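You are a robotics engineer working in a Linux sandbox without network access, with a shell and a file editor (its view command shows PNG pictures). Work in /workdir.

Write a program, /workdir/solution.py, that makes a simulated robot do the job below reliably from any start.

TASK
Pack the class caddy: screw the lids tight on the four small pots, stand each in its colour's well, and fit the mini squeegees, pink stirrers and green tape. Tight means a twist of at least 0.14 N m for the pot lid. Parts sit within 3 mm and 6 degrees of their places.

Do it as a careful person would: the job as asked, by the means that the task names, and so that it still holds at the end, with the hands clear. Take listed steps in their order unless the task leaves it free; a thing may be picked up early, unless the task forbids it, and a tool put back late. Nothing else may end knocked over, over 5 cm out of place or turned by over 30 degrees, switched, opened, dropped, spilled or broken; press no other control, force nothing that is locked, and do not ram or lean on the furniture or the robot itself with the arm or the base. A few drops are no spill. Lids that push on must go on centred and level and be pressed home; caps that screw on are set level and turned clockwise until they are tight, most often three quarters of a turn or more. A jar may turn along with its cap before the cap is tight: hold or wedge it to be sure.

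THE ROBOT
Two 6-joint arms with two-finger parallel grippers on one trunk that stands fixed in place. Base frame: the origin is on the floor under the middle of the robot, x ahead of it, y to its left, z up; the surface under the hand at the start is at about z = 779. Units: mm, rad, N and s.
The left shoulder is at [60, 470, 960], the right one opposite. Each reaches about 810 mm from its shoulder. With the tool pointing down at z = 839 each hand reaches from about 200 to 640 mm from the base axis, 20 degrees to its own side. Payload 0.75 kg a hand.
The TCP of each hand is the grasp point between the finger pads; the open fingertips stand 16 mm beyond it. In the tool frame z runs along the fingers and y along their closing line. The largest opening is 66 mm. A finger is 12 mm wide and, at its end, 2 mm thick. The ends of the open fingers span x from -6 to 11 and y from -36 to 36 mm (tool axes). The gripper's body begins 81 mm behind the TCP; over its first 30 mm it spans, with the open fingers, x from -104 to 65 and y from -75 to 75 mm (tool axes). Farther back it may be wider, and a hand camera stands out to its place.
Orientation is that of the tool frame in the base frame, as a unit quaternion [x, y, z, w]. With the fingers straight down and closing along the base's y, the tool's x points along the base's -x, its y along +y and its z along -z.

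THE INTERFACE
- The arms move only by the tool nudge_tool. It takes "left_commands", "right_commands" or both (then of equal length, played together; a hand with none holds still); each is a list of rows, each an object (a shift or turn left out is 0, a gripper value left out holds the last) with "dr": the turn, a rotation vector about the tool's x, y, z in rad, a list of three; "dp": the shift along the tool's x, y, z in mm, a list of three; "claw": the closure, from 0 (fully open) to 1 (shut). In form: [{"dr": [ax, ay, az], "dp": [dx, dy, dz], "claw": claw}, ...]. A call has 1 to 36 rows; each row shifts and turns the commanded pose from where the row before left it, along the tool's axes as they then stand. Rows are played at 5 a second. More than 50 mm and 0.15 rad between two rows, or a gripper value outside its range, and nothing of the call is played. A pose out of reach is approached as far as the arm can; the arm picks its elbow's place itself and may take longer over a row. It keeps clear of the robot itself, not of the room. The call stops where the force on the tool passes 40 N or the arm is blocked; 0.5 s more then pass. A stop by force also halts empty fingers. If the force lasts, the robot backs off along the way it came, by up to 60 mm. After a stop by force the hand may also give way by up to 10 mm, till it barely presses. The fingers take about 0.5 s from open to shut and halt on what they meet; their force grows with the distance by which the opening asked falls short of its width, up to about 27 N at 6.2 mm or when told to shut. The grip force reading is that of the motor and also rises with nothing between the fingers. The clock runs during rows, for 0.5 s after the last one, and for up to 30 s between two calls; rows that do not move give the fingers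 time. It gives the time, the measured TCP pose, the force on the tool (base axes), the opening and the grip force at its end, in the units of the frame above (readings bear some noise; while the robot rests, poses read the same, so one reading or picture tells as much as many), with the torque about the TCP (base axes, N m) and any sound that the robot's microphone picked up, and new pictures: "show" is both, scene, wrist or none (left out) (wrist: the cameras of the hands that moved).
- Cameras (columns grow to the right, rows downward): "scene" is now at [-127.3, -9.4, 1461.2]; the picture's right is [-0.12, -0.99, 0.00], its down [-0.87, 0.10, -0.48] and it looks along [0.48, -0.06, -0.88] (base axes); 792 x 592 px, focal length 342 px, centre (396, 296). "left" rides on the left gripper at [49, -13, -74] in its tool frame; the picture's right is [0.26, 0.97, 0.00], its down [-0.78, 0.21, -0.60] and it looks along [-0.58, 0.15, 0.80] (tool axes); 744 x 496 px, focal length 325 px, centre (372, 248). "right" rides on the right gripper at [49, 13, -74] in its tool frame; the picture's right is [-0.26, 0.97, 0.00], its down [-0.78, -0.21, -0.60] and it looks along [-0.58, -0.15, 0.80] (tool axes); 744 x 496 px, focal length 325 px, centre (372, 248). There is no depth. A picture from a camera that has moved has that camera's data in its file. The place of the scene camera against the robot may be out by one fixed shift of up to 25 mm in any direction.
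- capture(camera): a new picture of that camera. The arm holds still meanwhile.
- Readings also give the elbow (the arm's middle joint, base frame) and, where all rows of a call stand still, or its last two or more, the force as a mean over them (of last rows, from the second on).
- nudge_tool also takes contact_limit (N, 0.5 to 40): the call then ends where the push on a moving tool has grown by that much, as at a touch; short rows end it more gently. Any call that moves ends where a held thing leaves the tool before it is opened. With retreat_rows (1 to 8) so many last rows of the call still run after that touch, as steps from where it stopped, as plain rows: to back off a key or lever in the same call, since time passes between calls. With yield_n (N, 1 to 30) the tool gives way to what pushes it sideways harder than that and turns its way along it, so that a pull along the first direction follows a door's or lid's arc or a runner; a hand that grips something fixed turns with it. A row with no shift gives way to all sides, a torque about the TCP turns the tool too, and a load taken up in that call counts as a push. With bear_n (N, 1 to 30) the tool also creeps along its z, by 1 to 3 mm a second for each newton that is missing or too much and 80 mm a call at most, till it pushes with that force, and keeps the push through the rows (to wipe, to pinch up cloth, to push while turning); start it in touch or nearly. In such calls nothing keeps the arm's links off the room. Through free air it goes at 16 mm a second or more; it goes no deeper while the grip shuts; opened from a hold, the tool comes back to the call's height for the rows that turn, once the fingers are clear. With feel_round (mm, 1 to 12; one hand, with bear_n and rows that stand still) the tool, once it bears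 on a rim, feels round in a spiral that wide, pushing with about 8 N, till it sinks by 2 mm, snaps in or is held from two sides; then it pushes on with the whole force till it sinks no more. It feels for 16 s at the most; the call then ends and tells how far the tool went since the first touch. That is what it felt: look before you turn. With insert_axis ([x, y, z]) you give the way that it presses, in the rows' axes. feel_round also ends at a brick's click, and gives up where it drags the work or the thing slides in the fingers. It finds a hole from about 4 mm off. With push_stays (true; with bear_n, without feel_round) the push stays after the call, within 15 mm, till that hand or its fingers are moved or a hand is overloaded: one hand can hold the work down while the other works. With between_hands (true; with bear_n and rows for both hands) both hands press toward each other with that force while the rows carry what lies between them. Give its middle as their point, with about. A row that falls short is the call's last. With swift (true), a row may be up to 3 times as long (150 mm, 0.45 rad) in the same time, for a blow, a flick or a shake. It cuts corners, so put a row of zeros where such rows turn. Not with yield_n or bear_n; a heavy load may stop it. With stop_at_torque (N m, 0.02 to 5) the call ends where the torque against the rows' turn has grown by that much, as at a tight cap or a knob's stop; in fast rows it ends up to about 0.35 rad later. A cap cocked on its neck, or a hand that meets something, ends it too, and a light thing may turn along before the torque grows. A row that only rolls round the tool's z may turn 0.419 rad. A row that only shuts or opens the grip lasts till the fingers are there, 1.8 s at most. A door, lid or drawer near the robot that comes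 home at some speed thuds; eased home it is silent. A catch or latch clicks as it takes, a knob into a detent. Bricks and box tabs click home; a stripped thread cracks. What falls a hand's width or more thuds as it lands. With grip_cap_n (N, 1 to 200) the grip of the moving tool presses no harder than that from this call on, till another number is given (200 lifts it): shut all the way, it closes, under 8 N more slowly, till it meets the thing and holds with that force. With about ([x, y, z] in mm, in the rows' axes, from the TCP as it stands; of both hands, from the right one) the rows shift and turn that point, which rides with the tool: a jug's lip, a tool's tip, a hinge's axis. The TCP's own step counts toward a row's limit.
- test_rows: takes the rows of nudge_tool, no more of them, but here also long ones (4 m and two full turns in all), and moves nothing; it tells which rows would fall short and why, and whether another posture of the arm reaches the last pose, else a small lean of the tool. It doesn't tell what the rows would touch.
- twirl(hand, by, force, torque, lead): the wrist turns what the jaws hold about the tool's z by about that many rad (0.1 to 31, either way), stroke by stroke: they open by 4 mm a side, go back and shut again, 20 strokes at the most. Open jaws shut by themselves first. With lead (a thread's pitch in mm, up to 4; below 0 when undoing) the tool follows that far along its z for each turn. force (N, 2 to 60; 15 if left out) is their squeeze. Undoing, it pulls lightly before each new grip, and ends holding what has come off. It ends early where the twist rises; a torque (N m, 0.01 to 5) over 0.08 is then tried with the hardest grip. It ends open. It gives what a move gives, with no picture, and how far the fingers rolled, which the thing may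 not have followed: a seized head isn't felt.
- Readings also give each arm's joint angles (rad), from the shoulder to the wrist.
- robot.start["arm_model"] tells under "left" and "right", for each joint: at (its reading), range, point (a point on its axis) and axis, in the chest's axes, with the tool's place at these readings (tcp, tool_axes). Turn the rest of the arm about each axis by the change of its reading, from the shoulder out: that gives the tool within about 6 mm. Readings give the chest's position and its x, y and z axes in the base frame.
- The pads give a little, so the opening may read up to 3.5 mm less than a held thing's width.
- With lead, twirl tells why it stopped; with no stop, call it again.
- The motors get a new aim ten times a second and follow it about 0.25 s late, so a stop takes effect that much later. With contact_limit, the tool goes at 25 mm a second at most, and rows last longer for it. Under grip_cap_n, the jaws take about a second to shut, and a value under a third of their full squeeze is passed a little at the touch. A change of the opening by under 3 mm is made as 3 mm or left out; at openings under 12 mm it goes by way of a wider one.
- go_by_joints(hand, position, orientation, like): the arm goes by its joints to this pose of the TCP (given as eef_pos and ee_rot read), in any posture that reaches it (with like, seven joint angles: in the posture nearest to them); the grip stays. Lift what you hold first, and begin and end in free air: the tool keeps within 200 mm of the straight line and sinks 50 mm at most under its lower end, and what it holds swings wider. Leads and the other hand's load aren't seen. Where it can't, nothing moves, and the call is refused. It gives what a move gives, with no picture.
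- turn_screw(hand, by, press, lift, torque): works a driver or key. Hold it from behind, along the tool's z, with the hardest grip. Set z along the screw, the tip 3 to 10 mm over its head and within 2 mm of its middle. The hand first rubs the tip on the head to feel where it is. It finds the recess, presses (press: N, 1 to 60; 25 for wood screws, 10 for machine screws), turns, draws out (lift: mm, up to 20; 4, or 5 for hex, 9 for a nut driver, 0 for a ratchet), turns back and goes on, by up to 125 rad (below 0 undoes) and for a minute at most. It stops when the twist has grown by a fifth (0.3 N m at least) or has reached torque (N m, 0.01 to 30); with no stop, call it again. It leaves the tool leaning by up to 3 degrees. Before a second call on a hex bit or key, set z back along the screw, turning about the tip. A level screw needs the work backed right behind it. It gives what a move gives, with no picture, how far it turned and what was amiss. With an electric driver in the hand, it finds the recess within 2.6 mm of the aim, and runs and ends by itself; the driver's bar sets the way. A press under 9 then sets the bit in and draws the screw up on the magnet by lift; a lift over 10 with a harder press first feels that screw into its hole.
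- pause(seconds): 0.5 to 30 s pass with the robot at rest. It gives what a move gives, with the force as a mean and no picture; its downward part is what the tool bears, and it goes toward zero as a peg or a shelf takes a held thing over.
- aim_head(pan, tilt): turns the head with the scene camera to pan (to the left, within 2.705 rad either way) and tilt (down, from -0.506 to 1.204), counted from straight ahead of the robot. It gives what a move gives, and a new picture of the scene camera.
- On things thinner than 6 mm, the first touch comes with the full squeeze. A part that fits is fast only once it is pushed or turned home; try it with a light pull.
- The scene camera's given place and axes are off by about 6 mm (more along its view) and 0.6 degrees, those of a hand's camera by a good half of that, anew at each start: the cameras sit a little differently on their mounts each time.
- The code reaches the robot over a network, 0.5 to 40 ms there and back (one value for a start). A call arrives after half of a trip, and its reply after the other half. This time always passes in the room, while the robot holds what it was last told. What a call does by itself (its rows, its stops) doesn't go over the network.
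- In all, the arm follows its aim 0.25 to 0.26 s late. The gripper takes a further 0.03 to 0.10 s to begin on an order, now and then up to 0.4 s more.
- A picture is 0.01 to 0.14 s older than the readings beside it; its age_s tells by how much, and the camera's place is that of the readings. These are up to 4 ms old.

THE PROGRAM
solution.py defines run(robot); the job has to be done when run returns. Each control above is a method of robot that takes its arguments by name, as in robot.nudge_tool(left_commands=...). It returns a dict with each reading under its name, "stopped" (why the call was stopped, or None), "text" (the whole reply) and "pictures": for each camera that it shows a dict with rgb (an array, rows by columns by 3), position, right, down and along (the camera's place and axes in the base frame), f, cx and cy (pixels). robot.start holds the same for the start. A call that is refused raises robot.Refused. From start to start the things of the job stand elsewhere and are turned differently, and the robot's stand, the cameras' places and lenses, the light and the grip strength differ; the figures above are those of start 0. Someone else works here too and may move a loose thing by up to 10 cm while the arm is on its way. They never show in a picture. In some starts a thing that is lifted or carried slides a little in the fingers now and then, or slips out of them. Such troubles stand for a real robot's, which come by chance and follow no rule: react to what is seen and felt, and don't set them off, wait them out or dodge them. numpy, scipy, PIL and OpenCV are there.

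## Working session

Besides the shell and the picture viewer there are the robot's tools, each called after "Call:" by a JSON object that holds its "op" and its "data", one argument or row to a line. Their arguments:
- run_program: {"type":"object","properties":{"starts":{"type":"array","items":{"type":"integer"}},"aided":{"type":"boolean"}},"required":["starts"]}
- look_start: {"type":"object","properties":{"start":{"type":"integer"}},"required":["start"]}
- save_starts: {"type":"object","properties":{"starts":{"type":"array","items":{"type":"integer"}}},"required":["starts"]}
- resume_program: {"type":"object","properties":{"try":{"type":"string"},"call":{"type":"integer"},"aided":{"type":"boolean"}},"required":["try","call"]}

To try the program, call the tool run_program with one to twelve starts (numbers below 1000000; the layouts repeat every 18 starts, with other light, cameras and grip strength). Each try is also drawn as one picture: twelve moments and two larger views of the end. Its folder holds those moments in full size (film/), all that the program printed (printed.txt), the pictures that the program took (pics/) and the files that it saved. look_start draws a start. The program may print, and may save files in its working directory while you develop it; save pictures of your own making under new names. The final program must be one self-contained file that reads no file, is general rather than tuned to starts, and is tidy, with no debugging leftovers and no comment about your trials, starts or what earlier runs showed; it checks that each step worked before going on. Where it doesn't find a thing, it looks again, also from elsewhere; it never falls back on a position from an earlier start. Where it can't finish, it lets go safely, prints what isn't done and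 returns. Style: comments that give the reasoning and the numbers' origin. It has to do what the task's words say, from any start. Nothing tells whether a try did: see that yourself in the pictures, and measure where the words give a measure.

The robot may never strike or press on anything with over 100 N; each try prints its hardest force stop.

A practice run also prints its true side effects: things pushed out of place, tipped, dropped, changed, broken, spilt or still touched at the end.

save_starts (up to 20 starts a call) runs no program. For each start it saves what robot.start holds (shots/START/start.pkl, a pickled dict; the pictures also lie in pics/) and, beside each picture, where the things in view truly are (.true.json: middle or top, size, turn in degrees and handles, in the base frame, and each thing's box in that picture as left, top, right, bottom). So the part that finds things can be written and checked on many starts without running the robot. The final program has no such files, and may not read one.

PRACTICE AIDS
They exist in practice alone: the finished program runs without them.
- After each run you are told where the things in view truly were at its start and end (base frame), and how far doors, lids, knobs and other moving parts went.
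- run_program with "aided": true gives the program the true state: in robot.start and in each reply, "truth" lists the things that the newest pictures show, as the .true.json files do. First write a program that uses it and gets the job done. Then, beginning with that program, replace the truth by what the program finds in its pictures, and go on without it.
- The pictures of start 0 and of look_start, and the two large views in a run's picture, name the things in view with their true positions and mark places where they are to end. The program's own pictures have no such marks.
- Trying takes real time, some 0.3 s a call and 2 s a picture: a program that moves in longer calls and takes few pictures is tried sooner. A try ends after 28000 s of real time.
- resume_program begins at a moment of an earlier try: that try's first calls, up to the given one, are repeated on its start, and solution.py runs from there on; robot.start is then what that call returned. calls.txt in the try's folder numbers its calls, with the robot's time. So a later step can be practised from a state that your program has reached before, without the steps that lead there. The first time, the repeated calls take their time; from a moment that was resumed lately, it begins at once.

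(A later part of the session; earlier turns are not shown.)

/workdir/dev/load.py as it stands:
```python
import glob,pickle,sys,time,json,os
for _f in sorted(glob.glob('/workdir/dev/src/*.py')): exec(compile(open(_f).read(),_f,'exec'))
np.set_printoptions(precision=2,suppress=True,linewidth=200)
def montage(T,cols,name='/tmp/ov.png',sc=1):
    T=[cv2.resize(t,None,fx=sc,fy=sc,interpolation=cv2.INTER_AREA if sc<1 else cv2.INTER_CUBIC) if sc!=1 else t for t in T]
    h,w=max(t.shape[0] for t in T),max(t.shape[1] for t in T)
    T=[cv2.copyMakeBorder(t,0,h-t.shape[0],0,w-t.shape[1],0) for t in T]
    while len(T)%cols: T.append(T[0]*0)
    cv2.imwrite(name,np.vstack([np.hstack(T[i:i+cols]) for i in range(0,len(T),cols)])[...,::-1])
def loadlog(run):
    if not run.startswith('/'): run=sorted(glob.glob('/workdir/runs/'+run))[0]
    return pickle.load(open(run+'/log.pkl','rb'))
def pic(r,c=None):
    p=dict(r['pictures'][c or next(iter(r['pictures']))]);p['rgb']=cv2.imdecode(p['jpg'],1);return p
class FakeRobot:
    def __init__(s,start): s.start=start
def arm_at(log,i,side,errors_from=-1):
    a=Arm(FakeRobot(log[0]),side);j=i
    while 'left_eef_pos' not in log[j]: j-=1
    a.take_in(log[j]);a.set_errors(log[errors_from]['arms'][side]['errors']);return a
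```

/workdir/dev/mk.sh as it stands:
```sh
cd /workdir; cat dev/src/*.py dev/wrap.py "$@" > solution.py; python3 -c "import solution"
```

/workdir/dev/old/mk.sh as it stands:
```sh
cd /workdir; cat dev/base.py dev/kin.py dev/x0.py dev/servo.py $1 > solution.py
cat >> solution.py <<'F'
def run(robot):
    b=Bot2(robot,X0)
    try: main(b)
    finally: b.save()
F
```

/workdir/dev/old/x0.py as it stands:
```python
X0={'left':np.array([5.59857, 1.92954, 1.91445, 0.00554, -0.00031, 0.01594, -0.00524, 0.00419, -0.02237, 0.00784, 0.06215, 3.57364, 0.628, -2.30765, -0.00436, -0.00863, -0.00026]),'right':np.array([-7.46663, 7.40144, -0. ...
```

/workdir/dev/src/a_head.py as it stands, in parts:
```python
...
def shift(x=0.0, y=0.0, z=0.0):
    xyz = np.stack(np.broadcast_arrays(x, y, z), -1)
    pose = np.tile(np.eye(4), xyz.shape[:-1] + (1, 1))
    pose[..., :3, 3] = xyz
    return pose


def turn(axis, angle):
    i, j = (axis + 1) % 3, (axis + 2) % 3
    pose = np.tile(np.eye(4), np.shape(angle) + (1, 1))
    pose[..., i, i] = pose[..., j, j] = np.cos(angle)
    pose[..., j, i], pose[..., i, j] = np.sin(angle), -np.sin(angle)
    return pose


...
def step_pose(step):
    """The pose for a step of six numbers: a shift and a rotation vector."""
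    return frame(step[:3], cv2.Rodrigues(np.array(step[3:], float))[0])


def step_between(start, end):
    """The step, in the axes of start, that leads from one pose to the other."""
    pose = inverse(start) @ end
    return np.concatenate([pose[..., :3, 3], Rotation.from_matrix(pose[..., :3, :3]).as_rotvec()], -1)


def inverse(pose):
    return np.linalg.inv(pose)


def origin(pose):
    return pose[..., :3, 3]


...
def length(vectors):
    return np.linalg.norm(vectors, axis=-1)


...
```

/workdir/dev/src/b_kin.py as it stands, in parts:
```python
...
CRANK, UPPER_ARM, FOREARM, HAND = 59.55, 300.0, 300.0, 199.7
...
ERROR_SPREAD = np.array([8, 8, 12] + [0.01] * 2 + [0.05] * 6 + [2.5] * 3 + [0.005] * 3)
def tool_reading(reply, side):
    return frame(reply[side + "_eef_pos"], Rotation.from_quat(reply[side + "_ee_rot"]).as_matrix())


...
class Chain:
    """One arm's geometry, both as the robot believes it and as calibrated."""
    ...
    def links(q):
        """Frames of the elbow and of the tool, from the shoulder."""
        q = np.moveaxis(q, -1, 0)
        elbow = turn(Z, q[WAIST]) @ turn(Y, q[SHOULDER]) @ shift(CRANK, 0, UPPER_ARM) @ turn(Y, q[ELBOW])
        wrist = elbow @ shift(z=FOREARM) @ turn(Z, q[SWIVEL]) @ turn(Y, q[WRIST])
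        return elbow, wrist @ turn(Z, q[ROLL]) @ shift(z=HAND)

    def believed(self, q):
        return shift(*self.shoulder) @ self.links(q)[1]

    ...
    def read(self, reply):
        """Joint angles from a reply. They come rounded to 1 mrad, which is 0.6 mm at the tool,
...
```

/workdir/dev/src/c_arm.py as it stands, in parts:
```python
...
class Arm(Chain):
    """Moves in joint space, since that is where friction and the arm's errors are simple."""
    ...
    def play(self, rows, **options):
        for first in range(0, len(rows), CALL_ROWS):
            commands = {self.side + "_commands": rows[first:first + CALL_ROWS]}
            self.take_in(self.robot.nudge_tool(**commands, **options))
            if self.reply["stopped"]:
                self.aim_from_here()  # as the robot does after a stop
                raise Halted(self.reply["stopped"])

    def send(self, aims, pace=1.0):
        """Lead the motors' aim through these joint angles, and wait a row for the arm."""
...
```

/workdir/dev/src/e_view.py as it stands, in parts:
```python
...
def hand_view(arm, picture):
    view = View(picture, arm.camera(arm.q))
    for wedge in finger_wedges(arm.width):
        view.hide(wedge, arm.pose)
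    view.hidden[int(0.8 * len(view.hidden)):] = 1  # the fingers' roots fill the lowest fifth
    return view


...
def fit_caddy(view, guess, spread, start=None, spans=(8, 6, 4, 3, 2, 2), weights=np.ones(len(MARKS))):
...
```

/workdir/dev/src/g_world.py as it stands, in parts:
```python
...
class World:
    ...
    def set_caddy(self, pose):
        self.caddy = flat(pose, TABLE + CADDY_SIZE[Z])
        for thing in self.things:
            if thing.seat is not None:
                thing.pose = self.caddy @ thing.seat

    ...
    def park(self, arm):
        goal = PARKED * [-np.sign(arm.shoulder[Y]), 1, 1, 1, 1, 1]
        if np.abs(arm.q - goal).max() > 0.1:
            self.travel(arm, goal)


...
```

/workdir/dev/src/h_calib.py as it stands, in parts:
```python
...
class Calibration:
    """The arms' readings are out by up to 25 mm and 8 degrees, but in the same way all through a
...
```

```bash
cd /workdir; cat > /tmp/t8.py <<'E'
exec(open('/workdir/dev/load.py').read())
S=[]
for run in ('016_start0','017_start1','017_start2','017_start3','017_start8'):
  log=loadlog(run);cad=[r for r in log if 'world' in r][-1]['world']['caddy']
  for side in('left','right'):
    L=[]
    for i,r in enumerate(log):
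      if r['name']=='capture' and 'look' in r['stack'] and r['args']['camera']==side:
        a=arm_at(log,i,side);v=hand_view(a,pic(r));f=fit_caddy(v,cad,[40,40,40,.2,.2,.2])
        doubt=np.linalg.inv(f.information)+np.diag(Calibration.LOOK_FLOOR**2)
        j=i-1
        dq=np.zeros(6)
        while j>0 and (np.abs(dq)<0.004).any():
            if log[j]['name']=='nudge_tool' and side+'_commands' in log[j]['args']:
                d=arm_at(log,j,side).q-log[j]['arms'][side]['q'];dq=np.where(np.abs(dq)<0.004,d,dq)
            j-=1
        L.append((a.q,inverse(v.camera)@f.pose,np.linalg.inv(np.linalg.cholesky(doubt)),np.sign(dq)))
    S.append((run,side,a.shoulder,a.given_mount,a.errors,cad,L))
pickle.dump(S,open('/tmp/S.pkl','wb'))
E
python3 /tmp/t8.py; cat > /tmp/t9.py <<'E'
exec(open('/workdir/dev/load.py').read())
S=pickle.load(open('/tmp/S.pkl','rb'))
def cam(q,dr,e,x,sh,mount):
    q=q+e[5:11];g=lambda k,n:x.get(k,np.zeros(n))
    q=q*(1+g('gain',6))+g('back',6)*dr+g('sin',6)*np.sin(q)+g('cos',6)*np.cos(q)
    el,tl=Chain.links(q);w=origin(tl)-HAND*tl[...,:3,2]
    q=q.copy();s=g('sag',4)
    q[:,1]+=s[0]*length(w[:,:2])/600;q[:,2]+=s[1]*np.sin(q[:,1]+q[:,2])
    q[:,3]+=s[2]*np.cross(tl[:,:3,2],[0,0,-1])[:,None,:].__matmul__(el[:,:3,2:3])[:,0,0];q[:,4]+=s[3]*np.sum(np.cross(tl[:,:3,2],[0,0,-1])*(el@turn(Z,q[:,3]))[:,:3,1],1)
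    q=q.T;l=g('len',3);o=g('off',3);t=g('twist',4)
    T=step_pose(np.r_[sh+e[:3],e[3:5],0])@turn(Z,q[0])@shift(o[0],o[1])@turn(X,t[0])@turn(Y,q[1])@shift(CRANK,0,300+l[0])@turn(X,t[1])@turn(Y,q[2])@shift(0,0,300+l[1])@turn(Z,q[3])@shift(o[2])@turn(X,t[2])@turn(Y,q[4])@turn(X,t[3])@turn(Z,q[5])@shift(z=HAND)
    return T@mount@step_pose(e[11:])
EX={'none':(0,0),'len':(3,3),'off':(3,3),'twist':(4,.01),'sag':(4,.02),'gain':(6,.01),'back':(6,.003),'sin':(6,.01),'cos':(6,.01)}
SP=ERROR_SPREAD.copy();SP[13]=6
for k,(n,sp) in EX.items():
    out=[];xs=[]
    for run,side,sh,mount,e0,cad,L in S:
        q,seen,W,dr=map(np.array,zip(*L))
        f=lambda z:np.r_[z,(W@step_between(seen,inverse(cam(q,dr,z[:17]*SP,{k:z[17:]*sp},sh,mount))@cad)[...,None]).ravel()]
        s=least_squares(f,np.r_[e0/SP,np.zeros(n)]);out.append(2*s.cost);xs.append(s.x[17:]*sp)
    print(k,np.round(out),round(sum(out)));
    if n: print('    ',np.round(np.array(xs)*(1000 if sp<1 else 1),1)[[0,2,3,6,8]].tolist())
E
python3 /tmp/t9.py
```

```text
none [ 23.  40. 180.  17.  18.  12.  23.  27.  11.  24.] 377
len [ 22.  38. 163.  17.  18.  12.  22.  25.  11.  23.] 351
     [[0.6, 0.0, 0.0], [5.4, 4.1, 0.0], [-0.7, -0.7, 0.0], [-0.9, -0.5, 0.0], [-0.3, 0.2, 0.0]]
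off [22. 31. 98. 17. 18. 12. 23. 24. 11. 21.] 276
     [[0.6, 0.0, 0.2], [3.8, -2.9, 1.0], [0.7, 0.0, 0.1], [-0.7, -0.3, -0.0], [-0.4, 0.0, -0.4]]
twist [ 22.  31. 106.  16.  17.  12.  22.  24.  11.  21.] 283
     [[-0.4, 0.2, -0.3, 1.0], [5.8, -5.9, -7.8, 4.4], [-0.2, -0.3, 0.6, -1.3], [1.1, -0.9, -1.8, 1.8], [-0.1, -0.0, 0.5, -0.8]]
sag [ 21.  39. 167.  17.  18.  11.  22.  26.  10.  23.] 353
     [[1.5, 10.2, -2.9, 1.0], [-2.1, 25.3, 4.1, 5.9], [-1.4, 2.4, 0.8, 0.8], [-2.9, -6.1, 1.1, 3.1], [-2.9, 5.8, 1.6, -0.3]]
gain [ 21.  37. 153.  15.  17.  10.  21.  23.  10.  22.] 330
     [[-0.3, 0.8, -0.3, 0.0, 0.2, -0.3], [4.8, -4.5, -8.0, -1.6, -3.5, -0.2], [2.2, -1.0, -2.0, -0.3, -1.4, -0.3], [-0.9, -4.6, -3.8, -0.8, -2.4, 0.2], [-0.3, -1.4, -0.9, -2.0, -0.0, 0.3]]
back [21. 38. 45. 14. 12. 11. 22. 25. 10. 23.] 220
     [[-0.2, -0.1, 0.3, 0.3, 0.2, -0.4], [-0.1, -0.1, -0.1, 1.4, -3.4, 1.6], [-0.0, 0.2, -0.1, -1.3, 0.0, -0.9], [-0.0, 0.1, 0.3, 0.2, -0.0, -0.2], [0.1, -0.0, -0.0, -0.4, -0.1, -0.4]]
sin [ 21.  34. 159.  13.  17.  11.  21.  25.  10.  22.] 332
     [[1.1, 1.8, -3.0, -1.8, 1.8, -1.5], [11.6, 2.9, -1.2, -4.3, 0.1, -0.4], [6.1, 1.7, 0.8, -1.2, 0.8, -0.0], [-1.3, -4.5, -4.7, -1.8, -3.3, 0.2], [-0.8, -0.0, 1.4, -1.0, 0.7, 0.5]]
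cos [ 21.  37. 147.  15.  16.  10.  22.  23.  10.  18.] 319
     [[-1.8, -2.6, -0.5, -0.0, -0.8, -0.5], [7.1, 5.7, 6.8, -9.8, 4.1, -0.4], [-3.2, 2.6, 1.7, 3.0, 1.2, -0.7], [-1.7, 1.5, -0.5, -0.2, 1.3, -1.2], [1.2, 1.0, 0.5, 3.3, -0.9, 0.2]]
```

```bash
cd /workdir; cat > dev/exp/aim.py <<'E'
def main(robot):
    arms=[Arm(robot,s) for s in('left','right')];w=World(arms);w.set_caddy(shift(438,44)@turn(Z,-1.6))
    for a in arms: w.park(a)
    a=arms[0];out=[]
    for pi,q0 in enumerate((np.array([-0.8,0.45,1.3,0.1,1.3,0.3]),np.array([-0.8,0.85,0.7,0.5,0.9,0.3]))):
        a.send([q0])
        for size in (0.03,0.012):
            for k in range(10):
                d=np.array([0.3,0.3,-0.4,1.3,-1,1.5])*1e-3*k
                way=np.array([.4,-1,-1,1,1,1])
                a.send([q0+d-way*0.06]);a.send([q0+d-way*size]);a.send([q0+d])
                print(pi,size,k,((a.q-q0-d)*1000).round(1))
E
sh dev/mk.sh dev/exp/aim.py
```

```text
(no output)
```

Call:
{"op": "run_program", "data": {
  "starts": [0],
  "aided": true
}}

```text
start 0: the program ran to its end; ended at 134 s after 124 calls; force stops 0; side effects: none; picture: runs/018_start0/film.png
truly, at the start (base frame, mm): class caddy middle [438.0, 44.0, 800.0], turned -97.0 degrees; red paste pot middle [280.0, 167.0, 797.0], turned 171.0 degrees; yellow paste pot middle [415.0, 285.0, 797.0], turned -96.0 degrees; white paste pot middle [312.0, 288.0, 797.0], turned -155.0 degrees; blue paste pot middle [489.0, 253.0, 797.0], turned -1.0 degrees; mini squeegee middle [400.0, -193.0, 810.0], turned -100.0 degrees; paddle stirrer middle [390.0, -249.0, 826.0], turned -100.0 degrees; mini squeegee middle [449.0, -202.0, 810.0], turned -100.0 degrees; paddle stirrer middle [439.0, -258.0, 826.0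], turned -100.0 degrees; green tape roll middle [266.0, -225.0, 786.0], turned -122.0 degrees; pot lid middle [281.0, 90.0, 785.0], turned -164.0 degrees; pot lid middle [219.0, -5.0, 785.0], turned -126.0 degrees; pot lid middle [235.0, 234.0, 785.0], turned 173.0 degrees; pot lid middle [279.0, -95.0, 785.0], turned -61.0 degrees; drying block middle [421.0, -221.0, 793.0], turned -100.0 degrees; backing sheet middle [672.0, 110.0, 779.0], its own corners [[522.0, 340.0, 779.0], [522.0, -120.0, 779.0], [822.0, -120.0, 779.0], [822.0, 340.0, 779.0]], 100% lying open
truly, at the end (base frame, mm): class caddy middle [438.0, 44.0, 800.0], turned -97.0 degrees; red paste pot middle [280.0, 167.0, 797.0], turned 171.0 degrees; yellow paste pot middle [415.0, 285.0, 797.0], turned -96.0 degrees; white paste pot middle [312.0, 288.0, 797.0], turned -155.0 degrees; blue paste pot middle [489.0, 253.0, 797.0], turned -1.0 degrees; mini squeegee middle [400.0, -193.0, 810.0], turned -100.0 degrees; paddle stirrer middle [390.0, -249.0, 826.0], turned -100.0 degrees; mini squeegee middle [449.0, -202.0, 810.0], turned -100.0 degrees; paddle stirrer middle [439.0, -258.0, 826.0], turned -100.0 degrees; green tape roll middle [266.0, -225.0, 786.0], turned -122.0 degrees; pot lid middle [281.0, 90.0, 785.0], turned -164.0 degrees; pot lid middle [219.0, -5.0, 785.0], turned -126.0 degrees; pot lid middle [235.0, 234.0, 785.0], turned 173.0 degrees; pot lid middle [279.0, -95.0, 785.0], turned -61.0 degrees; backing sheet middle [672.0, 110.0, 779.0], its own corners [[522.0, 340.0, 779.0], [522.0, -120.0, 779.0], [822.0, -120.0, 779.0], [822.0, 340.0, 779.0]], 100% lying open; drying block middle [421.0, -221.0, 793.0], turned -100.0 degrees
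0 0.03 0 [ 2.4 20.1  7.7 -6.  -1.1 -0.1]
0 0.03 1 [ 0.1 25.8 -0.7 -2.7  4.6 -4.6]
0 0.03 2 [-3.8 20.8  8.  -4.8  0.9 -5.1]
0 0.03 3 [-1.4 14.6 21.9 -6.  -9.2 -4.7]
0 0.03 4 [-0.6 21.4  5.7 -2.4  1.2 -0.9]
0 0.03 5 [-0.3 22.   4.2 -5.9 -2.   4.3]
0 0.03 6 [-1.7 18.  14.4 -5.2 -2.4 -0. ]
0 0.03 7 [-5.2 20.9  4.8 -3.   5.9 -8.7]
0 0.03 8 [-6.7 27.2 -2.1 -2.2  4.6 -5.1]
0 0.03 9 [-1.5 25.  -0.  -7.   5.5 -4.6]
0 0.012 0 [-2.6 21.   8.9 -5.8 -0.2 -0.3]
0 0.012 1 [-0.8 21.3  9.2 -5.4 -0.5 -1.8]
0 0.012 2 [-1.1 23.9  4.6 -6.5  2.  -0.8]
0 0.012 3 [ 0.1 20.1  7.7 -6.3  1.3  0.3]
0 0.012 4 [-1.2 22.3  3.6 -6.6  3.7  1.1]
0 0.012 5 [-2.  16.7 10.9 -5.2 -2.2  1.5]
0 0.012 6 [-6.1 22.5  3.6 -1.8  2.8 -5.3]
0 0.012 7 [-3.2 23.9  8.1 -6.6 -1.8 -1.8]
0 0.012 8 [-1.5 20.9  9.  -7.4 -2.2  2. ]
0 0.012 9 [-1.9 22.6  5.5 -6.7  1.8  0.5]
1 0.03 0 [-2.5 31.3 -4.  -4.3  8.9  1.5]
1 0.03 1 [ 0.1 35.7 -0.4 -7.6  1.6  2. ]
1 0.03 2 [  2.1  38.2  -7.9 -13.6   5.9   9.1]
1 0.03 3 [  0.2  32.8  -5.4 -11.6  11.9   9.7]
1 0.03 4 [ -2.   43.5 -27.  -13.3  21.5  11.6]
1 0.03 5 [-0.1 30.3 -3.2 -5.5  5.4  4.2]
1 0.03 6 [-3.1 34.8 -4.6 -9.   8.2 -0. ]
1 0.03 7 [  0.4  28.4   7.8 -13.3   2.3   8.3]
1 0.03 8 [  1.3  26.9  10.1 -11.4  -1.7   2. ]
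1 0.03 9 [ -0.8  43.2 -25.9 -15.9  17.9  11.5]
1 0.012 0 [ -1.   37.  -18.9 -12.9   9.2  12.1]
1 0.012 1 [-3.4 34.4 -1.9 -7.5  4.6  5.4]
1 0.012 2 [ -2.9  43.1 -15.6 -10.5  12.5   9.2]
1 0.012 3 [-6.3 30.7 -9.7 -7.2  6.9  2.1]
1 0.012 4 [-0.6 25.7 22.5  2.3 -8.4 -4.5]
1 0.012 5 [ -2.2  31.1  -3.5 -10.6   6.7   4.3]
1 0.012 6 [-0.9 26.3  7.4 -8.9  2.9 -0.1]
1 0.012 7 [ -2.   34.5  -1.7 -12.3   5.6   7.4]
1 0.012 8 [  0.9  34.8   4.9 -11.7  -0.6   3.7]
1 0.012 9 [ -0.5  33.6  -7.9 -14.9  11.    9. ]
[124 134] end; cpu 0 pictures 3
```

```bash
cd /workdir; cat > /tmp/t10.py <<'E'
exec(open('/workdir/dev/load.py').read())
log=loadlog('018_start0')
for i,r in enumerate(log):
    if r['name']=='nudge_tool' and 'left_commands' in r['args'] and 3<i<64:
        a=arm_at(log,i,'left');aim=a.believed(r['arms']['left']['aim_q']);m=tool_reading(r,'left')
        if i%3==0 or i<22: print(i,r['time'],r['args'],'aim',origin(aim),'err',origin(m)-origin(aim),(aim[:3,:3]@step_between(aim,m)[3:]*1000).round(),r['left_force'],r['more'])
E
python3 /tmp/t10.py
```

```text
4 8.5 {'left_commands': 3} aim [399.38 114.47 904.87] err [ 1.72 -0.97  7.03] [-8. -8. -2.] [-2.0, 2.1, 2.3] []
5 9.4 {'left_commands': 2} aim [410.41 119.82 928.65] err [ -2.31   0.98 -11.65] [18. 23.  0.] [-0.9, 0.8, -7.2] []
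6 10.4 {'left_commands': 2} aim [420.56 126.32 952.84] err [ -1.46   1.58 -12.74] [14. 23.  4.] [-0.3, 0.9, -6.3] []
7 11.5 {'left_commands': 3} aim [399.87 114.52 904.85] err [ 1.33 -1.02  4.25] [-7. -7. -5.] [-2.2, 2.5, 1.2] []
8 12.5 {'left_commands': 2} aim [410.9  119.87 928.66] err [ -2.1    0.43 -11.86] [16. 21.  2.] [-1.9, 1.0, -5.6] []
9 13.4 {'left_commands': 2} aim [421.05 126.39 952.86] err [ -1.15   0.41 -12.86] [17. 22.  6.] [0.8, -0.6, -7.0] []
10 14.6 {'left_commands': 3} aim [400.36 114.56 904.84] err [ 1.14 -1.86  6.86] [-4. -9. -1.] [0.3, -1.5, 4.2] []
11 15.5 {'left_commands': 2} aim [411.39 119.93 928.66] err [ -3.69   0.27 -13.56] [16. 23.  1.] [0.8, -0.9, -6.4] []
12 16.5 {'left_commands': 2} aim [421.54 126.45 952.88] err [ -3.74  -0.25 -12.98] [17. 24.  3.] [0.0, -0.9, -7.1] []
13 17.6 {'left_commands': 3} aim [400.85 114.61 904.83] err [-0.35 -1.01  4.77] [ -7. -11.   1.] [1.6, -2.5, 4.0] []
14 18.6 {'left_commands': 2} aim [411.88 119.98 928.66] err [ -3.38   1.42 -13.96] [19. 23. -0.] [0.4, 0.4, -6.1] []
15 19.5 {'left_commands': 2} aim [422.03 126.51 952.9 ] err [ -4.13   1.59 -14.  ] [13. 23.  4.] [0.8, -0.4, -7.6] []
16 20.7 {'left_commands': 3} aim [401.34 114.66 904.81] err [-0.34 -1.36  4.99] [-11.  -9.  -4.] [1.3, -2.2, 4.5] []
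17 21.6 {'left_commands': 2} aim [412.37 120.03 928.67] err [ -3.27   0.27 -10.47] [13. 19.  4.] [-2.1, 1.8, -5.0] []
18 22.6 {'left_commands': 2} aim [422.51 126.57 952.92] err [ -2.01   0.93 -12.42] [18. 21.  0.] [0.8, -0.2, -7.2] []
19 23.7 {'left_commands': 3} aim [401.83 114.7  904.8 ] err [ 1.07 -0.9   4.1 ] [-7. -5. -1.] [-4.7, 5.2, 1.9] []
20 24.7 {'left_commands': 2} aim [412.86 120.09 928.67] err [ -1.96   0.01 -12.27] [18. 17.  3.] [0.1, -0.7, -5.9] []
21 25.6 {'left_commands': 2} aim [423.   126.63 952.94] err [ -1.6   -0.23 -12.44] [13. 22. -3.] [1.6, -2.2, -5.1] []
24 28.7 {'left_commands': 2} aim [423.49 126.7  952.96] err [ -3.69   0.9  -13.66] [18. 25. -1.] [3.5, -3.4, -4.8] []
27 31.7 {'left_commands': 2} aim [423.97 126.76 952.98] err [ -4.07  -0.36 -12.08] [20. 23.  5.] [0.5, -0.5, -6.2] []
30 34.8 {'left_commands': 2} aim [424.46 126.82 953.01] err [ -3.06  -2.02 -13.11] [18. 21. -1.] [-0.3, -1.0, -5.1] []
33 37.8 {'left_commands': 2} aim [424.95 126.88 953.03] err [ -2.35  -0.48 -12.73] [15. 26.  5.] [-0.6, -0.1, -6.4] []
36 40.9 {'left_commands': 2} aim [420.56 126.32 952.84] err [ -3.46   0.18 -13.34] [17. 23. -0.] [2.5, -1.6, -5.0] []
39 43.9 {'left_commands': 2} aim [421.05 126.39 952.86] err [ -2.65   0.71 -13.66] [17. 25.  3.] [0.2, -1.1, -6.0] []
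42 47.0 {'left_commands': 2} aim [421.54 126.45 952.88] err [ -2.54   0.25 -13.38] [17. 26.  0.] [-0.5, -0.5, -6.5] []
45 50.0 {'left_commands': 2} aim [422.03 126.51 952.9 ] err [ -2.53   0.89 -12.6 ] [14. 25.  1.] [1.7, -3.0, -6.1] []
48 53.0 {'left_commands': 2} aim [422.51 126.57 952.92] err [ -2.71  -0.07 -12.52] [16. 25. -1.] [-0.2, -0.7, -6.4] []
51 56.1 {'left_commands': 2} aim [423.   126.63 952.94] err [ -3.1    0.47 -11.84] [15. 21. -3.] [2.3, -2.6, -4.4] []
54 59.1 {'left_commands': 2} aim [423.49 126.7  952.96] err [ -3.39  -1.2  -12.26] [19. 22.  1.] [1.3, -0.6, -6.8] []
57 62.2 {'left_commands': 2} aim [423.97 126.76 952.98] err [ -3.37  -0.76 -14.58] [15. 26.  0.] [0.1, 0.0, -6.6] []
60 65.2 {'left_commands': 2} aim [424.46 126.82 953.01] err [ -2.96  -0.12 -13.41] [16. 25. -2.] [2.0, -2.1, -6.0] []
63 68.3 {'left_commands': 2} aim [424.95 126.88 953.03] err [ -2.95  -0.18 -13.23] [17. 25. -1.] [2.3, -2.8, -5.3] []
```

```bash
cd /workdir; cat > dev/exp/aim.py <<'E'
def main(robot):
    arms=[Arm(robot,s) for s in('left','right')];w=World(arms);w.set_caddy(shift(438,44)@turn(Z,-1.6))
    for a in arms: w.park(a)
    a=arms[0]
    q0=np.array([-0.9,0.3,1.5,-0.2,1.5,0.3]);way=np.array([1,-1,-1,1,1,1.])
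    def series(name,step,n,rows=1,tail=1,**k):
        a.send([q0-way*0.08]);a.send([q0]);E=[]
        for i in range(n):
            P=a.believed(np.linspace(a.aim_q,a.aim_q+way*step,rows+1));S=step_between(P[:-1],P[1:])
            a.aim_q=a.aim_q+way*step;a.aim=P[-1]
            a.play([{'dp':s[:3].tolist(),'dr':s[3:].tolist()} for s in S]+[{}]*tail,**k)
            m=tool_reading(a.reply,'left');E.append(np.r_[origin(m)-origin(a.aim),(a.q-a.aim_q)*1000])
        E=np.array(E);t=np.arange(n);R=E-np.polyval(np.polyfit(t,E,2)[:,None,:],t[:,None])
        print(name,step,'std',R.std(0),'\n    waist',E[:,3].round(1),'\n    z',E[:,2].round(1))
    series('zero',0,10)
    series('a',0.0003,16);series('b',0.001,16);series('c',0.003,16);series('d',0.01,16)
    series('rows5',0.003,16,rows=5);series('notail',0.003,16,tail=0);series('contact',0.003,16,contact_limit=30)
E
sh dev/mk.sh dev/exp/aim.py
```

```text
(no output)
```

Call:
{"op": "run_program", "data": {
  "starts": [0],
  "aided": true
}}

```text
start 0: the program ran to its end; ended at 152 s after 140 calls; force stops 0; side effects: none; picture: runs/019_start0/film.png
truly, at the start (base frame, mm): class caddy middle [438.0, 44.0, 800.0], turned -97.0 degrees; red paste pot middle [280.0, 167.0, 797.0], turned 171.0 degrees; yellow paste pot middle [415.0, 285.0, 797.0], turned -96.0 degrees; white paste pot middle [312.0, 288.0, 797.0], turned -155.0 degrees; blue paste pot middle [489.0, 253.0, 797.0], turned -1.0 degrees; mini squeegee middle [400.0, -193.0, 810.0], turned -100.0 degrees; paddle stirrer middle [390.0, -249.0, 826.0], turned -100.0 degrees; mini squeegee middle [449.0, -202.0, 810.0], turned -100.0 degrees; paddle stirrer middle [439.0, -258.0, 826.0], turned -100.0 degrees;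 green tape roll middle [266.0, -225.0, 786.0], turned -122.0 degrees; pot lid middle [281.0, 90.0, 785.0], turned -164.0 degrees; pot lid middle [219.0, -5.0, 785.0], turned -126.0 degrees; pot lid middle [235.0, 234.0, 785.0], turned 173.0 degrees; pot lid middle [279.0, -95.0, 785.0], turned -61.0 degrees; drying block middle [421.0, -221.0, 793.0], turned -100.0 degrees; backing sheet middle [672.0, 110.0, 779.0], its own corners [[522.0, 340.0, 779.0], [522.0, -120.0, 779.0], [822.0, -120.0, 779.0], [822.0, 340.0, 779.0]], 100% lying open
truly, at the end (base frame, mm): class caddy middle [438.0, 44.0, 800.0], turned -97.0 degrees; red paste pot middle [280.0, 167.0, 797.0], turned 171.0 degrees; yellow paste pot middle [415.0, 285.0, 797.0], turned -96.0 degrees; white paste pot middle [312.0, 288.0, 797.0], turned -155.0 degrees; blue paste pot middle [489.0, 253.0, 797.0], turned -1.0 degrees; mini squeegee middle [400.0, -193.0, 810.0], turned -100.0 degrees; paddle stirrer middle [390.0, -249.0, 826.0], turned -100.0 degrees; mini squeegee middle [449.0, -202.0, 810.0], turned -100.0 degrees; paddle stirrer middle [439.0, -258.0, 826.0], turned -100.0 degrees; green tape roll middle [266.0, -225.0, 786.0], turned -122.0 degrees; pot lid middle [281.0, 90.0, 785.0], turned -164.0 degrees; pot lid middle [219.0, -5.0, 785.0], turned -126.0 degrees; pot lid middle [235.0, 234.0, 785.0], turned 173.0 degrees; pot lid middle [279.0, -95.0, 785.0], turned -61.0 degrees; drying block middle [421.0, -221.0, 793.0], turned -100.0 degrees; backing sheet middle [672.0, 110.0, 779.0], its own corners [[522.0, 340.0, 779.0], [522.0, -120.0, 779.0], [822.0, -120.0, 779.0], [822.0, 340.0, 779.0]], 100% lying open
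zero 0 std [0.07 0.08 0.05 0.06 0.19 0.21 0.11 0.11 0.03] 
    waist [-2.3 -2.2 -2.2 -2.1 -2.2 -2.1 -2.  -1.8 -1.7 -1.4] 
    z [-5.6 -5.3 -5.1 -4.6 -4.4 -4.2 -4.  -3.8 -3.6 -3.4]
a 0.0003 std [0.21 0.13 0.24 0.54 0.28 0.6  0.22 0.87 1.12] 
    waist [-5.2 -3.2 -3.5 -3.5 -3.8 -2.8 -3.  -3.2 -3.5 -3.5 -2.6 -2.8 -3.1 -3.1 -3.4 -1.7] 
    z [-9.3 -8.4 -8.2 -7.5 -7.4 -7.5 -7.4 -7.1 -7.  -7.  -7.  -7.  -7.  -6.7 -6.5 -6.4]
b 0.001 std [0.35 0.31 0.57 0.82 0.41 1.47 1.19 1.68 2.22] 
    waist [-3.5 -4.3 -5.2 -2.9 -3.9 -3.7 -3.7 -2.7 -2.6 -3.5 -4.4 -5.3 -5.5 -3.3 -4.4 -5.7] 
    z [-8.3 -7.8 -7.2 -6.4 -6.  -6.8 -7.3 -7.7 -7.8 -7.2 -7.5 -7.9 -8.1 -6.9 -7.3 -7.7]
c 0.003 std [0.3  0.22 0.63 1.22 1.77 1.82 1.91 1.79 2.04] 
    waist [-6.9 -6.1 -4.4 -3.8 -6.4 -7.7 -5.3 -7.3 -4.8 -3.7 -5.6 -6.9 -5.9 -3.9 -5.4 -6.5] 
    z [-7.8 -8.8 -7.4 -8.7 -9.7 -9.7 -8.9 -9.9 -9.2 -8.5 -9.2 -8.3 -9.5 -9.7 -9.1 -7.3]
d 0.01 std [0.37 0.4  0.47 1.38 1.52 2.06 2.34 2.39 1.73] 
    waist [-4.  -4.3 -4.4 -3.3 -4.6 -8.2 -3.7 -3.4 -6.8 -4.7 -3.9 -5.3 -6.7 -6.  -4.4 -8.3] 
    z [-10.1  -8.9 -10.   -9.4  -9.4  -9.3  -9.   -8.2  -9.2  -7.7  -8.6  -8.7  -9.6  -8.8  -8.7  -9. ]
rows5 0.003 std [0.47 0.33 0.43 1.02 1.08 1.68 1.16 1.26 2.97] 
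    waist [-5.2 -3.3 -3.  -3.7 -2.1 -2.6 -4.2 -1.4 -1.1  1.1 -0.2 -0.3 -1.  -0.8  1.7  2.7] 
    z [-7.6 -7.2 -8.5 -8.7 -7.3 -7.9 -7.7 -7.3 -7.4 -6.6 -7.2 -7.4 -7.4 -6.6 -6.8 -6.4]
notail 0.003 std [0.28 0.21 0.49 1.11 1.13 1.6  1.51 1.66 2.38] 
    waist [-0.2  2.1  1.2 -0.1  2.2  0.7  4.4  1.4  3.7  2.8  0.8  2.2  1.   2.8  2.4  2.6] 
    z [-5.4 -5.7 -5.9 -6.3 -5.8 -6.7 -6.3 -7.2 -6.6 -5.4 -5.5 -6.2 -5.9 -6.7 -6.8 -5.6]
contact 0.003 std [0.21 0.35 0.64 0.94 1.69 1.46 1.42 2.19 2.68] 
    waist [ 0.3  2.5 -0.2  0.6  1.7  1.   2.7  2.9  2.1  0.5  3.   0.1  1.8 -0.1  0.4 -0.8] 
    z [-5.6 -6.2 -5.5 -7.  -5.3 -5.9 -5.5 -6.2 -5.9 -5.2 -6.3 -3.9 -5.4 -5.7 -4.5 -5.9]
[140 152] end; cpu 0 pictures 3
```

```bash
cd /workdir; cat > /tmp/t10.py <<'E'
exec(open('/workdir/dev/load.py').read())
log=loadlog('019_start0')
for i,r in enumerate(log):
    if r['name']=='nudge_tool' and 'left_commands' in r['args'] and (52<i<106 ):
        a=arm_at(log,i,'left');aim=a.believed(r['arms']['left']['aim_q']);m=tool_reading(r,'left')
        st=step_between(a.believed(log[i-1]['arms']['left']['aim_q']),aim)/(r['args']['left_commands']-1)
        print(i,r['args']['left_commands'],'aim',origin(aim),'meas',origin(m),'err',origin(m)-origin(aim),(aim[:3,:3]@step_between(aim,m)[3:]*1000).round(),'row',(st*[1,1,1,1e3,1e3,1e3]) if i%6==0 else '')
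E
python3 /tmp/t10.py
```

```text
53 2 aim [283.63 127.43 969.5 ] meas [280.4 126.3 961.7] err [-3.23 -1.13 -7.8 ] [18. 14.  0.] row 
54 2 aim [285.18 128.36 971.49] meas [282.9 127.5 962.7] err [-2.28 -0.86 -8.79] [21. 14.  1.] row [ 0.46  1.3  -2.32 -3.38 -2.56  1.45]
55 2 aim [286.73 129.31 973.48] meas [284.2 128.4 966.1] err [-2.53 -0.91 -7.38] [15. 14.  2.] row 
56 2 aim [288.27 130.27 975.48] meas [285.6 129.3 966.8] err [-2.67 -0.97 -8.68] [15. 16.  5.] row 
57 2 aim [289.8  131.25 977.47] meas [287.  130.4 967.8] err [-2.8  -0.85 -9.67] [19. 15. -4.] row 
58 2 aim [291.33 132.24 979.48] meas [288.7 130.7 969.8] err [-2.63 -1.54 -9.68] [20. 15. -4.] row 
59 2 aim [292.84 133.25 981.48] meas [290.5 132.2 972.6] err [-2.34 -1.05 -8.88] [19. 16. -3.] row 
60 2 aim [294.34 134.27 983.49] meas [291.6 132.9 973.6] err [-2.74 -1.37 -9.89] [19. 16. -3.] row [ 0.53  1.32 -2.3  -3.49 -2.45  1.28]
61 2 aim [295.83 135.31 985.5 ] meas [293.5 134.1 976.3] err [-2.33 -1.21 -9.2 ] [20. 18.  1.] row 
62 2 aim [297.31 136.36 987.51] meas [295.6 135.1 979. ] err [-1.71 -1.26 -8.51] [17. 17.  2.] row 
63 2 aim [298.78 137.42 989.52] meas [295.8 136.2 980.3] err [-2.98 -1.22 -9.22] [20. 20.  3.] row 
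64 2 aim [300.25 138.5  991.54] meas [297.7 137.6 983.2] err [-2.55 -0.9  -8.34] [20. 13.  2.] row 
65 2 aim [301.7  139.59 993.56] meas [299.1 138.9 984.1] err [-2.6  -0.69 -9.46] [20. 15. -4.] row 
66 2 aim [303.14 140.69 995.58] meas [300.7 140.1 985.9] err [-2.44 -0.59 -9.68] [16. 20. -3.] row [ 0.61  1.34 -2.28 -3.6  -2.33  1.1 ]
67 2 aim [304.57 141.81 997.6 ] meas [301.9 140.6 988.5] err [-2.67 -1.21 -9.1 ] [21. 22. -2.] row 
68 2 aim [305.99 142.95 999.63] meas [303.4 142.  992.3] err [-2.59 -0.95 -7.33] [16. 15. -2.] row 
69 4 aim [237.44 107.49 915.74] meas [239.3 104.1 919.3] err [ 1.86 -3.39  3.56] [ -6. -14.  -3.] row 
70 3 aim [282.06 126.51 967.51] meas [281.2 127.1 957.4] err [ -0.86   0.59 -10.11] [18. 16.  3.] row 
71 2 aim [287.25 129.63 974.14] meas [285.6 128.4 964. ] err [ -1.65  -1.23 -10.14] [16. 14. -1.] row 
72 2 aim [292.33 132.91 980.81] meas [290.5 132.1 971.9] err [-1.83 -0.81 -8.91] [17. 16. -0.] row [  1.69   4.35  -7.7  -11.48  -8.31   4.5 ]
73 2 aim [297.31 136.36 987.51] meas [295.5 135.9 977.5] err [ -1.81  -0.46 -10.01] [21. 17. -3.] row 
74 2 aim [302.18 139.96 994.23] meas [300.  138.7 984.8] err [-2.18 -1.26 -9.43] [15. 18.  4.] row 
75 2 aim [ 306.92  143.71 1000.98] meas [304.4 142.6 991.6] err [-2.52 -1.11 -9.38] [19. 21. -2.] row 
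76 2 aim [ 311.55  147.62 1007.76] meas [308.8 146.  998.5] err [-2.75 -1.62 -9.26] [20. 15.  0.] row 
77 2 aim [ 316.04  151.67 1014.56] meas [ 313.8  150.1 1005.6] err [-2.24 -1.57 -8.96] [15. 20.  6.] row 
78 2 aim [ 320.41  155.88 1021.38] meas [ 318.9  155.  1013.2] err [-1.51 -0.88 -8.18] [15. 16. -0.] row [  2.56   4.51  -7.51 -12.6   -6.96   2.56]
79 2 aim [ 324.63  160.23 1028.21] meas [ 322.5  157.6 1019. ] err [-2.13 -2.63 -9.21] [16. 18. -0.] row 
80 2 aim [ 328.71  164.72 1035.07] meas [ 327.   163.1 1027.4] err [-1.71 -1.62 -7.67] [15. 18.  0.] row 
81 2 aim [ 332.65  169.35 1041.94] meas [ 330.9  167.7 1033.3] err [-1.75 -1.65 -8.64] [16. 20.  1.] row 
82 2 aim [ 336.43  174.12 1048.82] meas [ 334.   172.3 1040.1] err [-2.43 -1.82 -8.72] [11. 17.  1.] row 
83 2 aim [ 340.05  179.02 1055.71] meas [ 337.4  177.1 1046.1] err [-2.65 -1.92 -9.61] [18. 22.  2.] row 
84 2 aim [ 343.52  184.05 1062.6 ] meas [ 341.8  181.3 1053.8] err [-1.72 -2.75 -8.8 ] [12. 17.  4.] row [  3.42   4.51  -7.27 -13.38  -5.48   0.68]
85 2 aim [ 346.82  189.2  1069.51] meas [ 344.5  186.3 1060.8] err [-2.32 -2.9  -8.71] [ 8. 22.  2.] row 
86 2 aim [ 349.95  194.48 1076.42] meas [ 348.4  191.  1067.4] err [-1.55 -3.48 -9.02] [11. 17.  2.] row 
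87 6 aim [237.44 107.49 915.74] meas [238.  106.2 918.5] err [ 0.56 -1.29  2.76] [ -7. -11.  -4.] row 
88 3 aim [282.06 126.51 967.51] meas [279.9 127.6 957.6] err [-2.16  1.09 -9.91] [22. 14.  5.] row 
89 6 aim [283.63 127.43 969.5 ] meas [281.6 126.3 961.9] err [-2.03 -1.13 -7.6 ] [20. 13.  2.] row 
90 6 aim [285.18 128.36 971.49] meas [283.4 127.4 964.3] err [-1.78 -0.96 -7.19] [14. 14.  2.] row [ 0.09  0.26 -0.46 -0.68 -0.51  0.29]
91 6 aim [286.73 129.31 973.48] meas [285.6 129.1 965. ] err [-1.13 -0.21 -8.48] [19. 13. -2.] row 
92 6 aim [288.27 130.27 975.48] meas [286.2 130.1 966.8] err [-2.07 -0.17 -8.68] [21. 19. -1.] row 
93 6 aim [289.8  131.25 977.47] meas [289.1 131.2 970.2] err [-0.7  -0.05 -7.27] [18. 14. -4.] row 
94 6 aim [291.33 132.24 979.48] meas [289.9 131.9 971.6] err [-1.43 -0.34 -7.88] [20. 18.  0.] row 
95 6 aim [292.84 133.25 981.48] meas [291.3 132.6 973.8] err [-1.54 -0.65 -7.68] [18. 14. -2.] row 
96 6 aim [294.34 134.27 983.49] meas [293.6 133.7 976.2] err [-0.74 -0.57 -7.29] [17. 19.  1.] row [ 0.11  0.26 -0.46 -0.7  -0.49  0.26]
97 6 aim [295.83 135.31 985.5 ] meas [295.8 134.4 978.1] err [-0.03 -0.91 -7.4 ] [19. 17.  2.] row 
98 6 aim [297.31 136.36 987.51] meas [297.8 136.2 980.9] err [ 0.49 -0.16 -6.61] [14. 14. -5.] row 
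99 6 aim [298.78 137.42 989.52] meas [298.5 136.9 982.3] err [-0.28 -0.52 -7.22] [14. 16. -4.] row 
100 6 aim [300.25 138.5  991.54] meas [299.6 138.3 984.1] err [-0.65 -0.2  -7.44] [16. 18. -0.] row 
101 6 aim [301.7  139.59 993.56] meas [301.4 138.7 986.2] err [-0.3  -0.89 -7.36] [18. 19.  2.] row 
102 6 aim [303.14 140.69 995.58] meas [303.5 139.4 989. ] err [ 0.36 -1.29 -6.58] [19. 16.  4.] row [ 0.12  0.27 -0.46 -0.72 -0.47  0.22]
103 6 aim [304.57 141.81 997.6 ] meas [305.3 141.  990.8] err [ 0.73 -0.81 -6.8 ] [16. 20. -3.] row 
104 6 aim [305.99 142.95 999.63] meas [307.5 142.4 993.2] err [ 1.51 -0.55 -6.43] [16. 18.  2.] row 
105 4 aim [237.44 107.49 915.74] meas [243.3 104.6 924.4] err [ 5.86 -2.89  8.66] [-14. -17.  -7.] row 
```

```bash
cd /workdir; cat > /tmp/t11.py <<'E'
exec(open('/workdir/dev/load.py').read())
log=loadlog('019_start0');ROWS=[]
class Replay:
    start=log[0];i=0
    def nudge_tool(s,**k):
        s.i+=1;ROWS.append((s.i,k));return log[s.i]
_p=print;print=lambda *a:None
exec(open('dev/exp/aim.py').read());main(Replay());print=_p
res={}
for name,rp,rr in(('exact',9,9),('r1',1,9),('r1_4',1,4),('r1_3',1,3),('r2',2,9)):
    P=tool_reading(log[0],'left');out=[]
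    for i,k in ROWS:
        for r in k.get('left_commands',[]):
            if 'dp' in r: P=P@step_pose(np.r_[np.round(r['dp'],rp),np.round(r['dr'],rr)])
        if 'left_commands' in k:
            m=tool_reading(log[i],'left');out.append(np.r_[i,origin(m)-origin(P),P[:3,:3]@step_between(P,m)[3:]*1000,origin(P),Rotation.from_matrix(P[:3,:3]).as_quat()])
    res[name]=o=np.array(out)
    print(name);
    for lo in(53,71,89,97,107,125): print('  ',lo,o[(o[:,0]>=lo)&(o[:,0]<lo+8),1:7].mean(0))
pickle.dump(res,open('/tmp/res.pkl','wb'))
E
python3 /tmp/t11.py
```

```text
exact
   53 [-2.65 -1.09 -8.84 18.21 15.08 -0.79]
   71 [-2.06 -1.12 -9.28 17.32 17.11  0.5 ]
   89 [-1.43 -0.51 -7.76 18.34 15.65 -0.26]
   97 [ 0.23 -0.67 -6.98 16.69 17.24 -0.28]
   107 [ 0.31 -0.49 -6.14 15.68 17.24  1.52]
   125 [ 1.02 -1.04 -5.88 15.84 15.99  2.2 ]
r1
   53 [-1.99 -0.28 -8.69 18.21 15.08 -0.79]
   71 [-1.12 -0.08 -9.24 17.32 17.11  0.5 ]
   89 [-1.46  0.12 -8.42 18.34 15.65 -0.26]
   97 [-1.54 -0.24 -8.92 16.69 17.24 -0.28]
   107 [-2.23  0.05 -8.68 15.68 17.24  1.52]
   125 [-1.25 -0.33 -8.52 15.84 15.99  2.2 ]
r1_4
   53 [-2.   -0.3  -8.68 18.79 14.38 -1.23]
   71 [-1.13 -0.1  -9.22 17.81 16.46  0.12]
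   89 [-1.48  0.1  -8.4  18.61 15.51 -0.13]
   97 [-1.56 -0.26 -8.9  17.53 17.26 -0.31]
   107 [-2.26  0.07 -8.68 17.13 17.29  1.12]
   125 [-1.26 -0.31 -8.52 17.23 16.09  1.89]
r1_3
   53 [ -1.93  -0.39  -8.63  20.44   5.47 -10.72]
   71 [-1.18 -0.41 -8.98 17.19  7.8  -9.4 ]
   89 [ -1.32  -0.26  -8.29  19.88  15.07 -16.31]
   97 [ -1.18  -0.77  -8.88  -1.3   22.1  -22.23]
   107 [ -2.19  -0.72  -8.29  -9.6   22.68 -23.78]
   125 [ -1.23  -1.19  -8.07 -10.9   21.08 -26.09]
r2
   53 [-2.61 -1.06 -8.8  18.21 15.08 -0.79]
   71 [-2.   -1.1  -9.25 17.32 17.11  0.5 ]
   89 [-1.32 -0.47 -7.68 18.34 15.65 -0.26]
   97 [ 0.31 -0.63 -6.92 16.69 17.24 -0.28]
   107 [ 0.36 -0.47 -6.15 15.68 17.24  1.52]
   125 [ 1.09 -1.03 -5.9  15.84 15.99  2.2 ]
```

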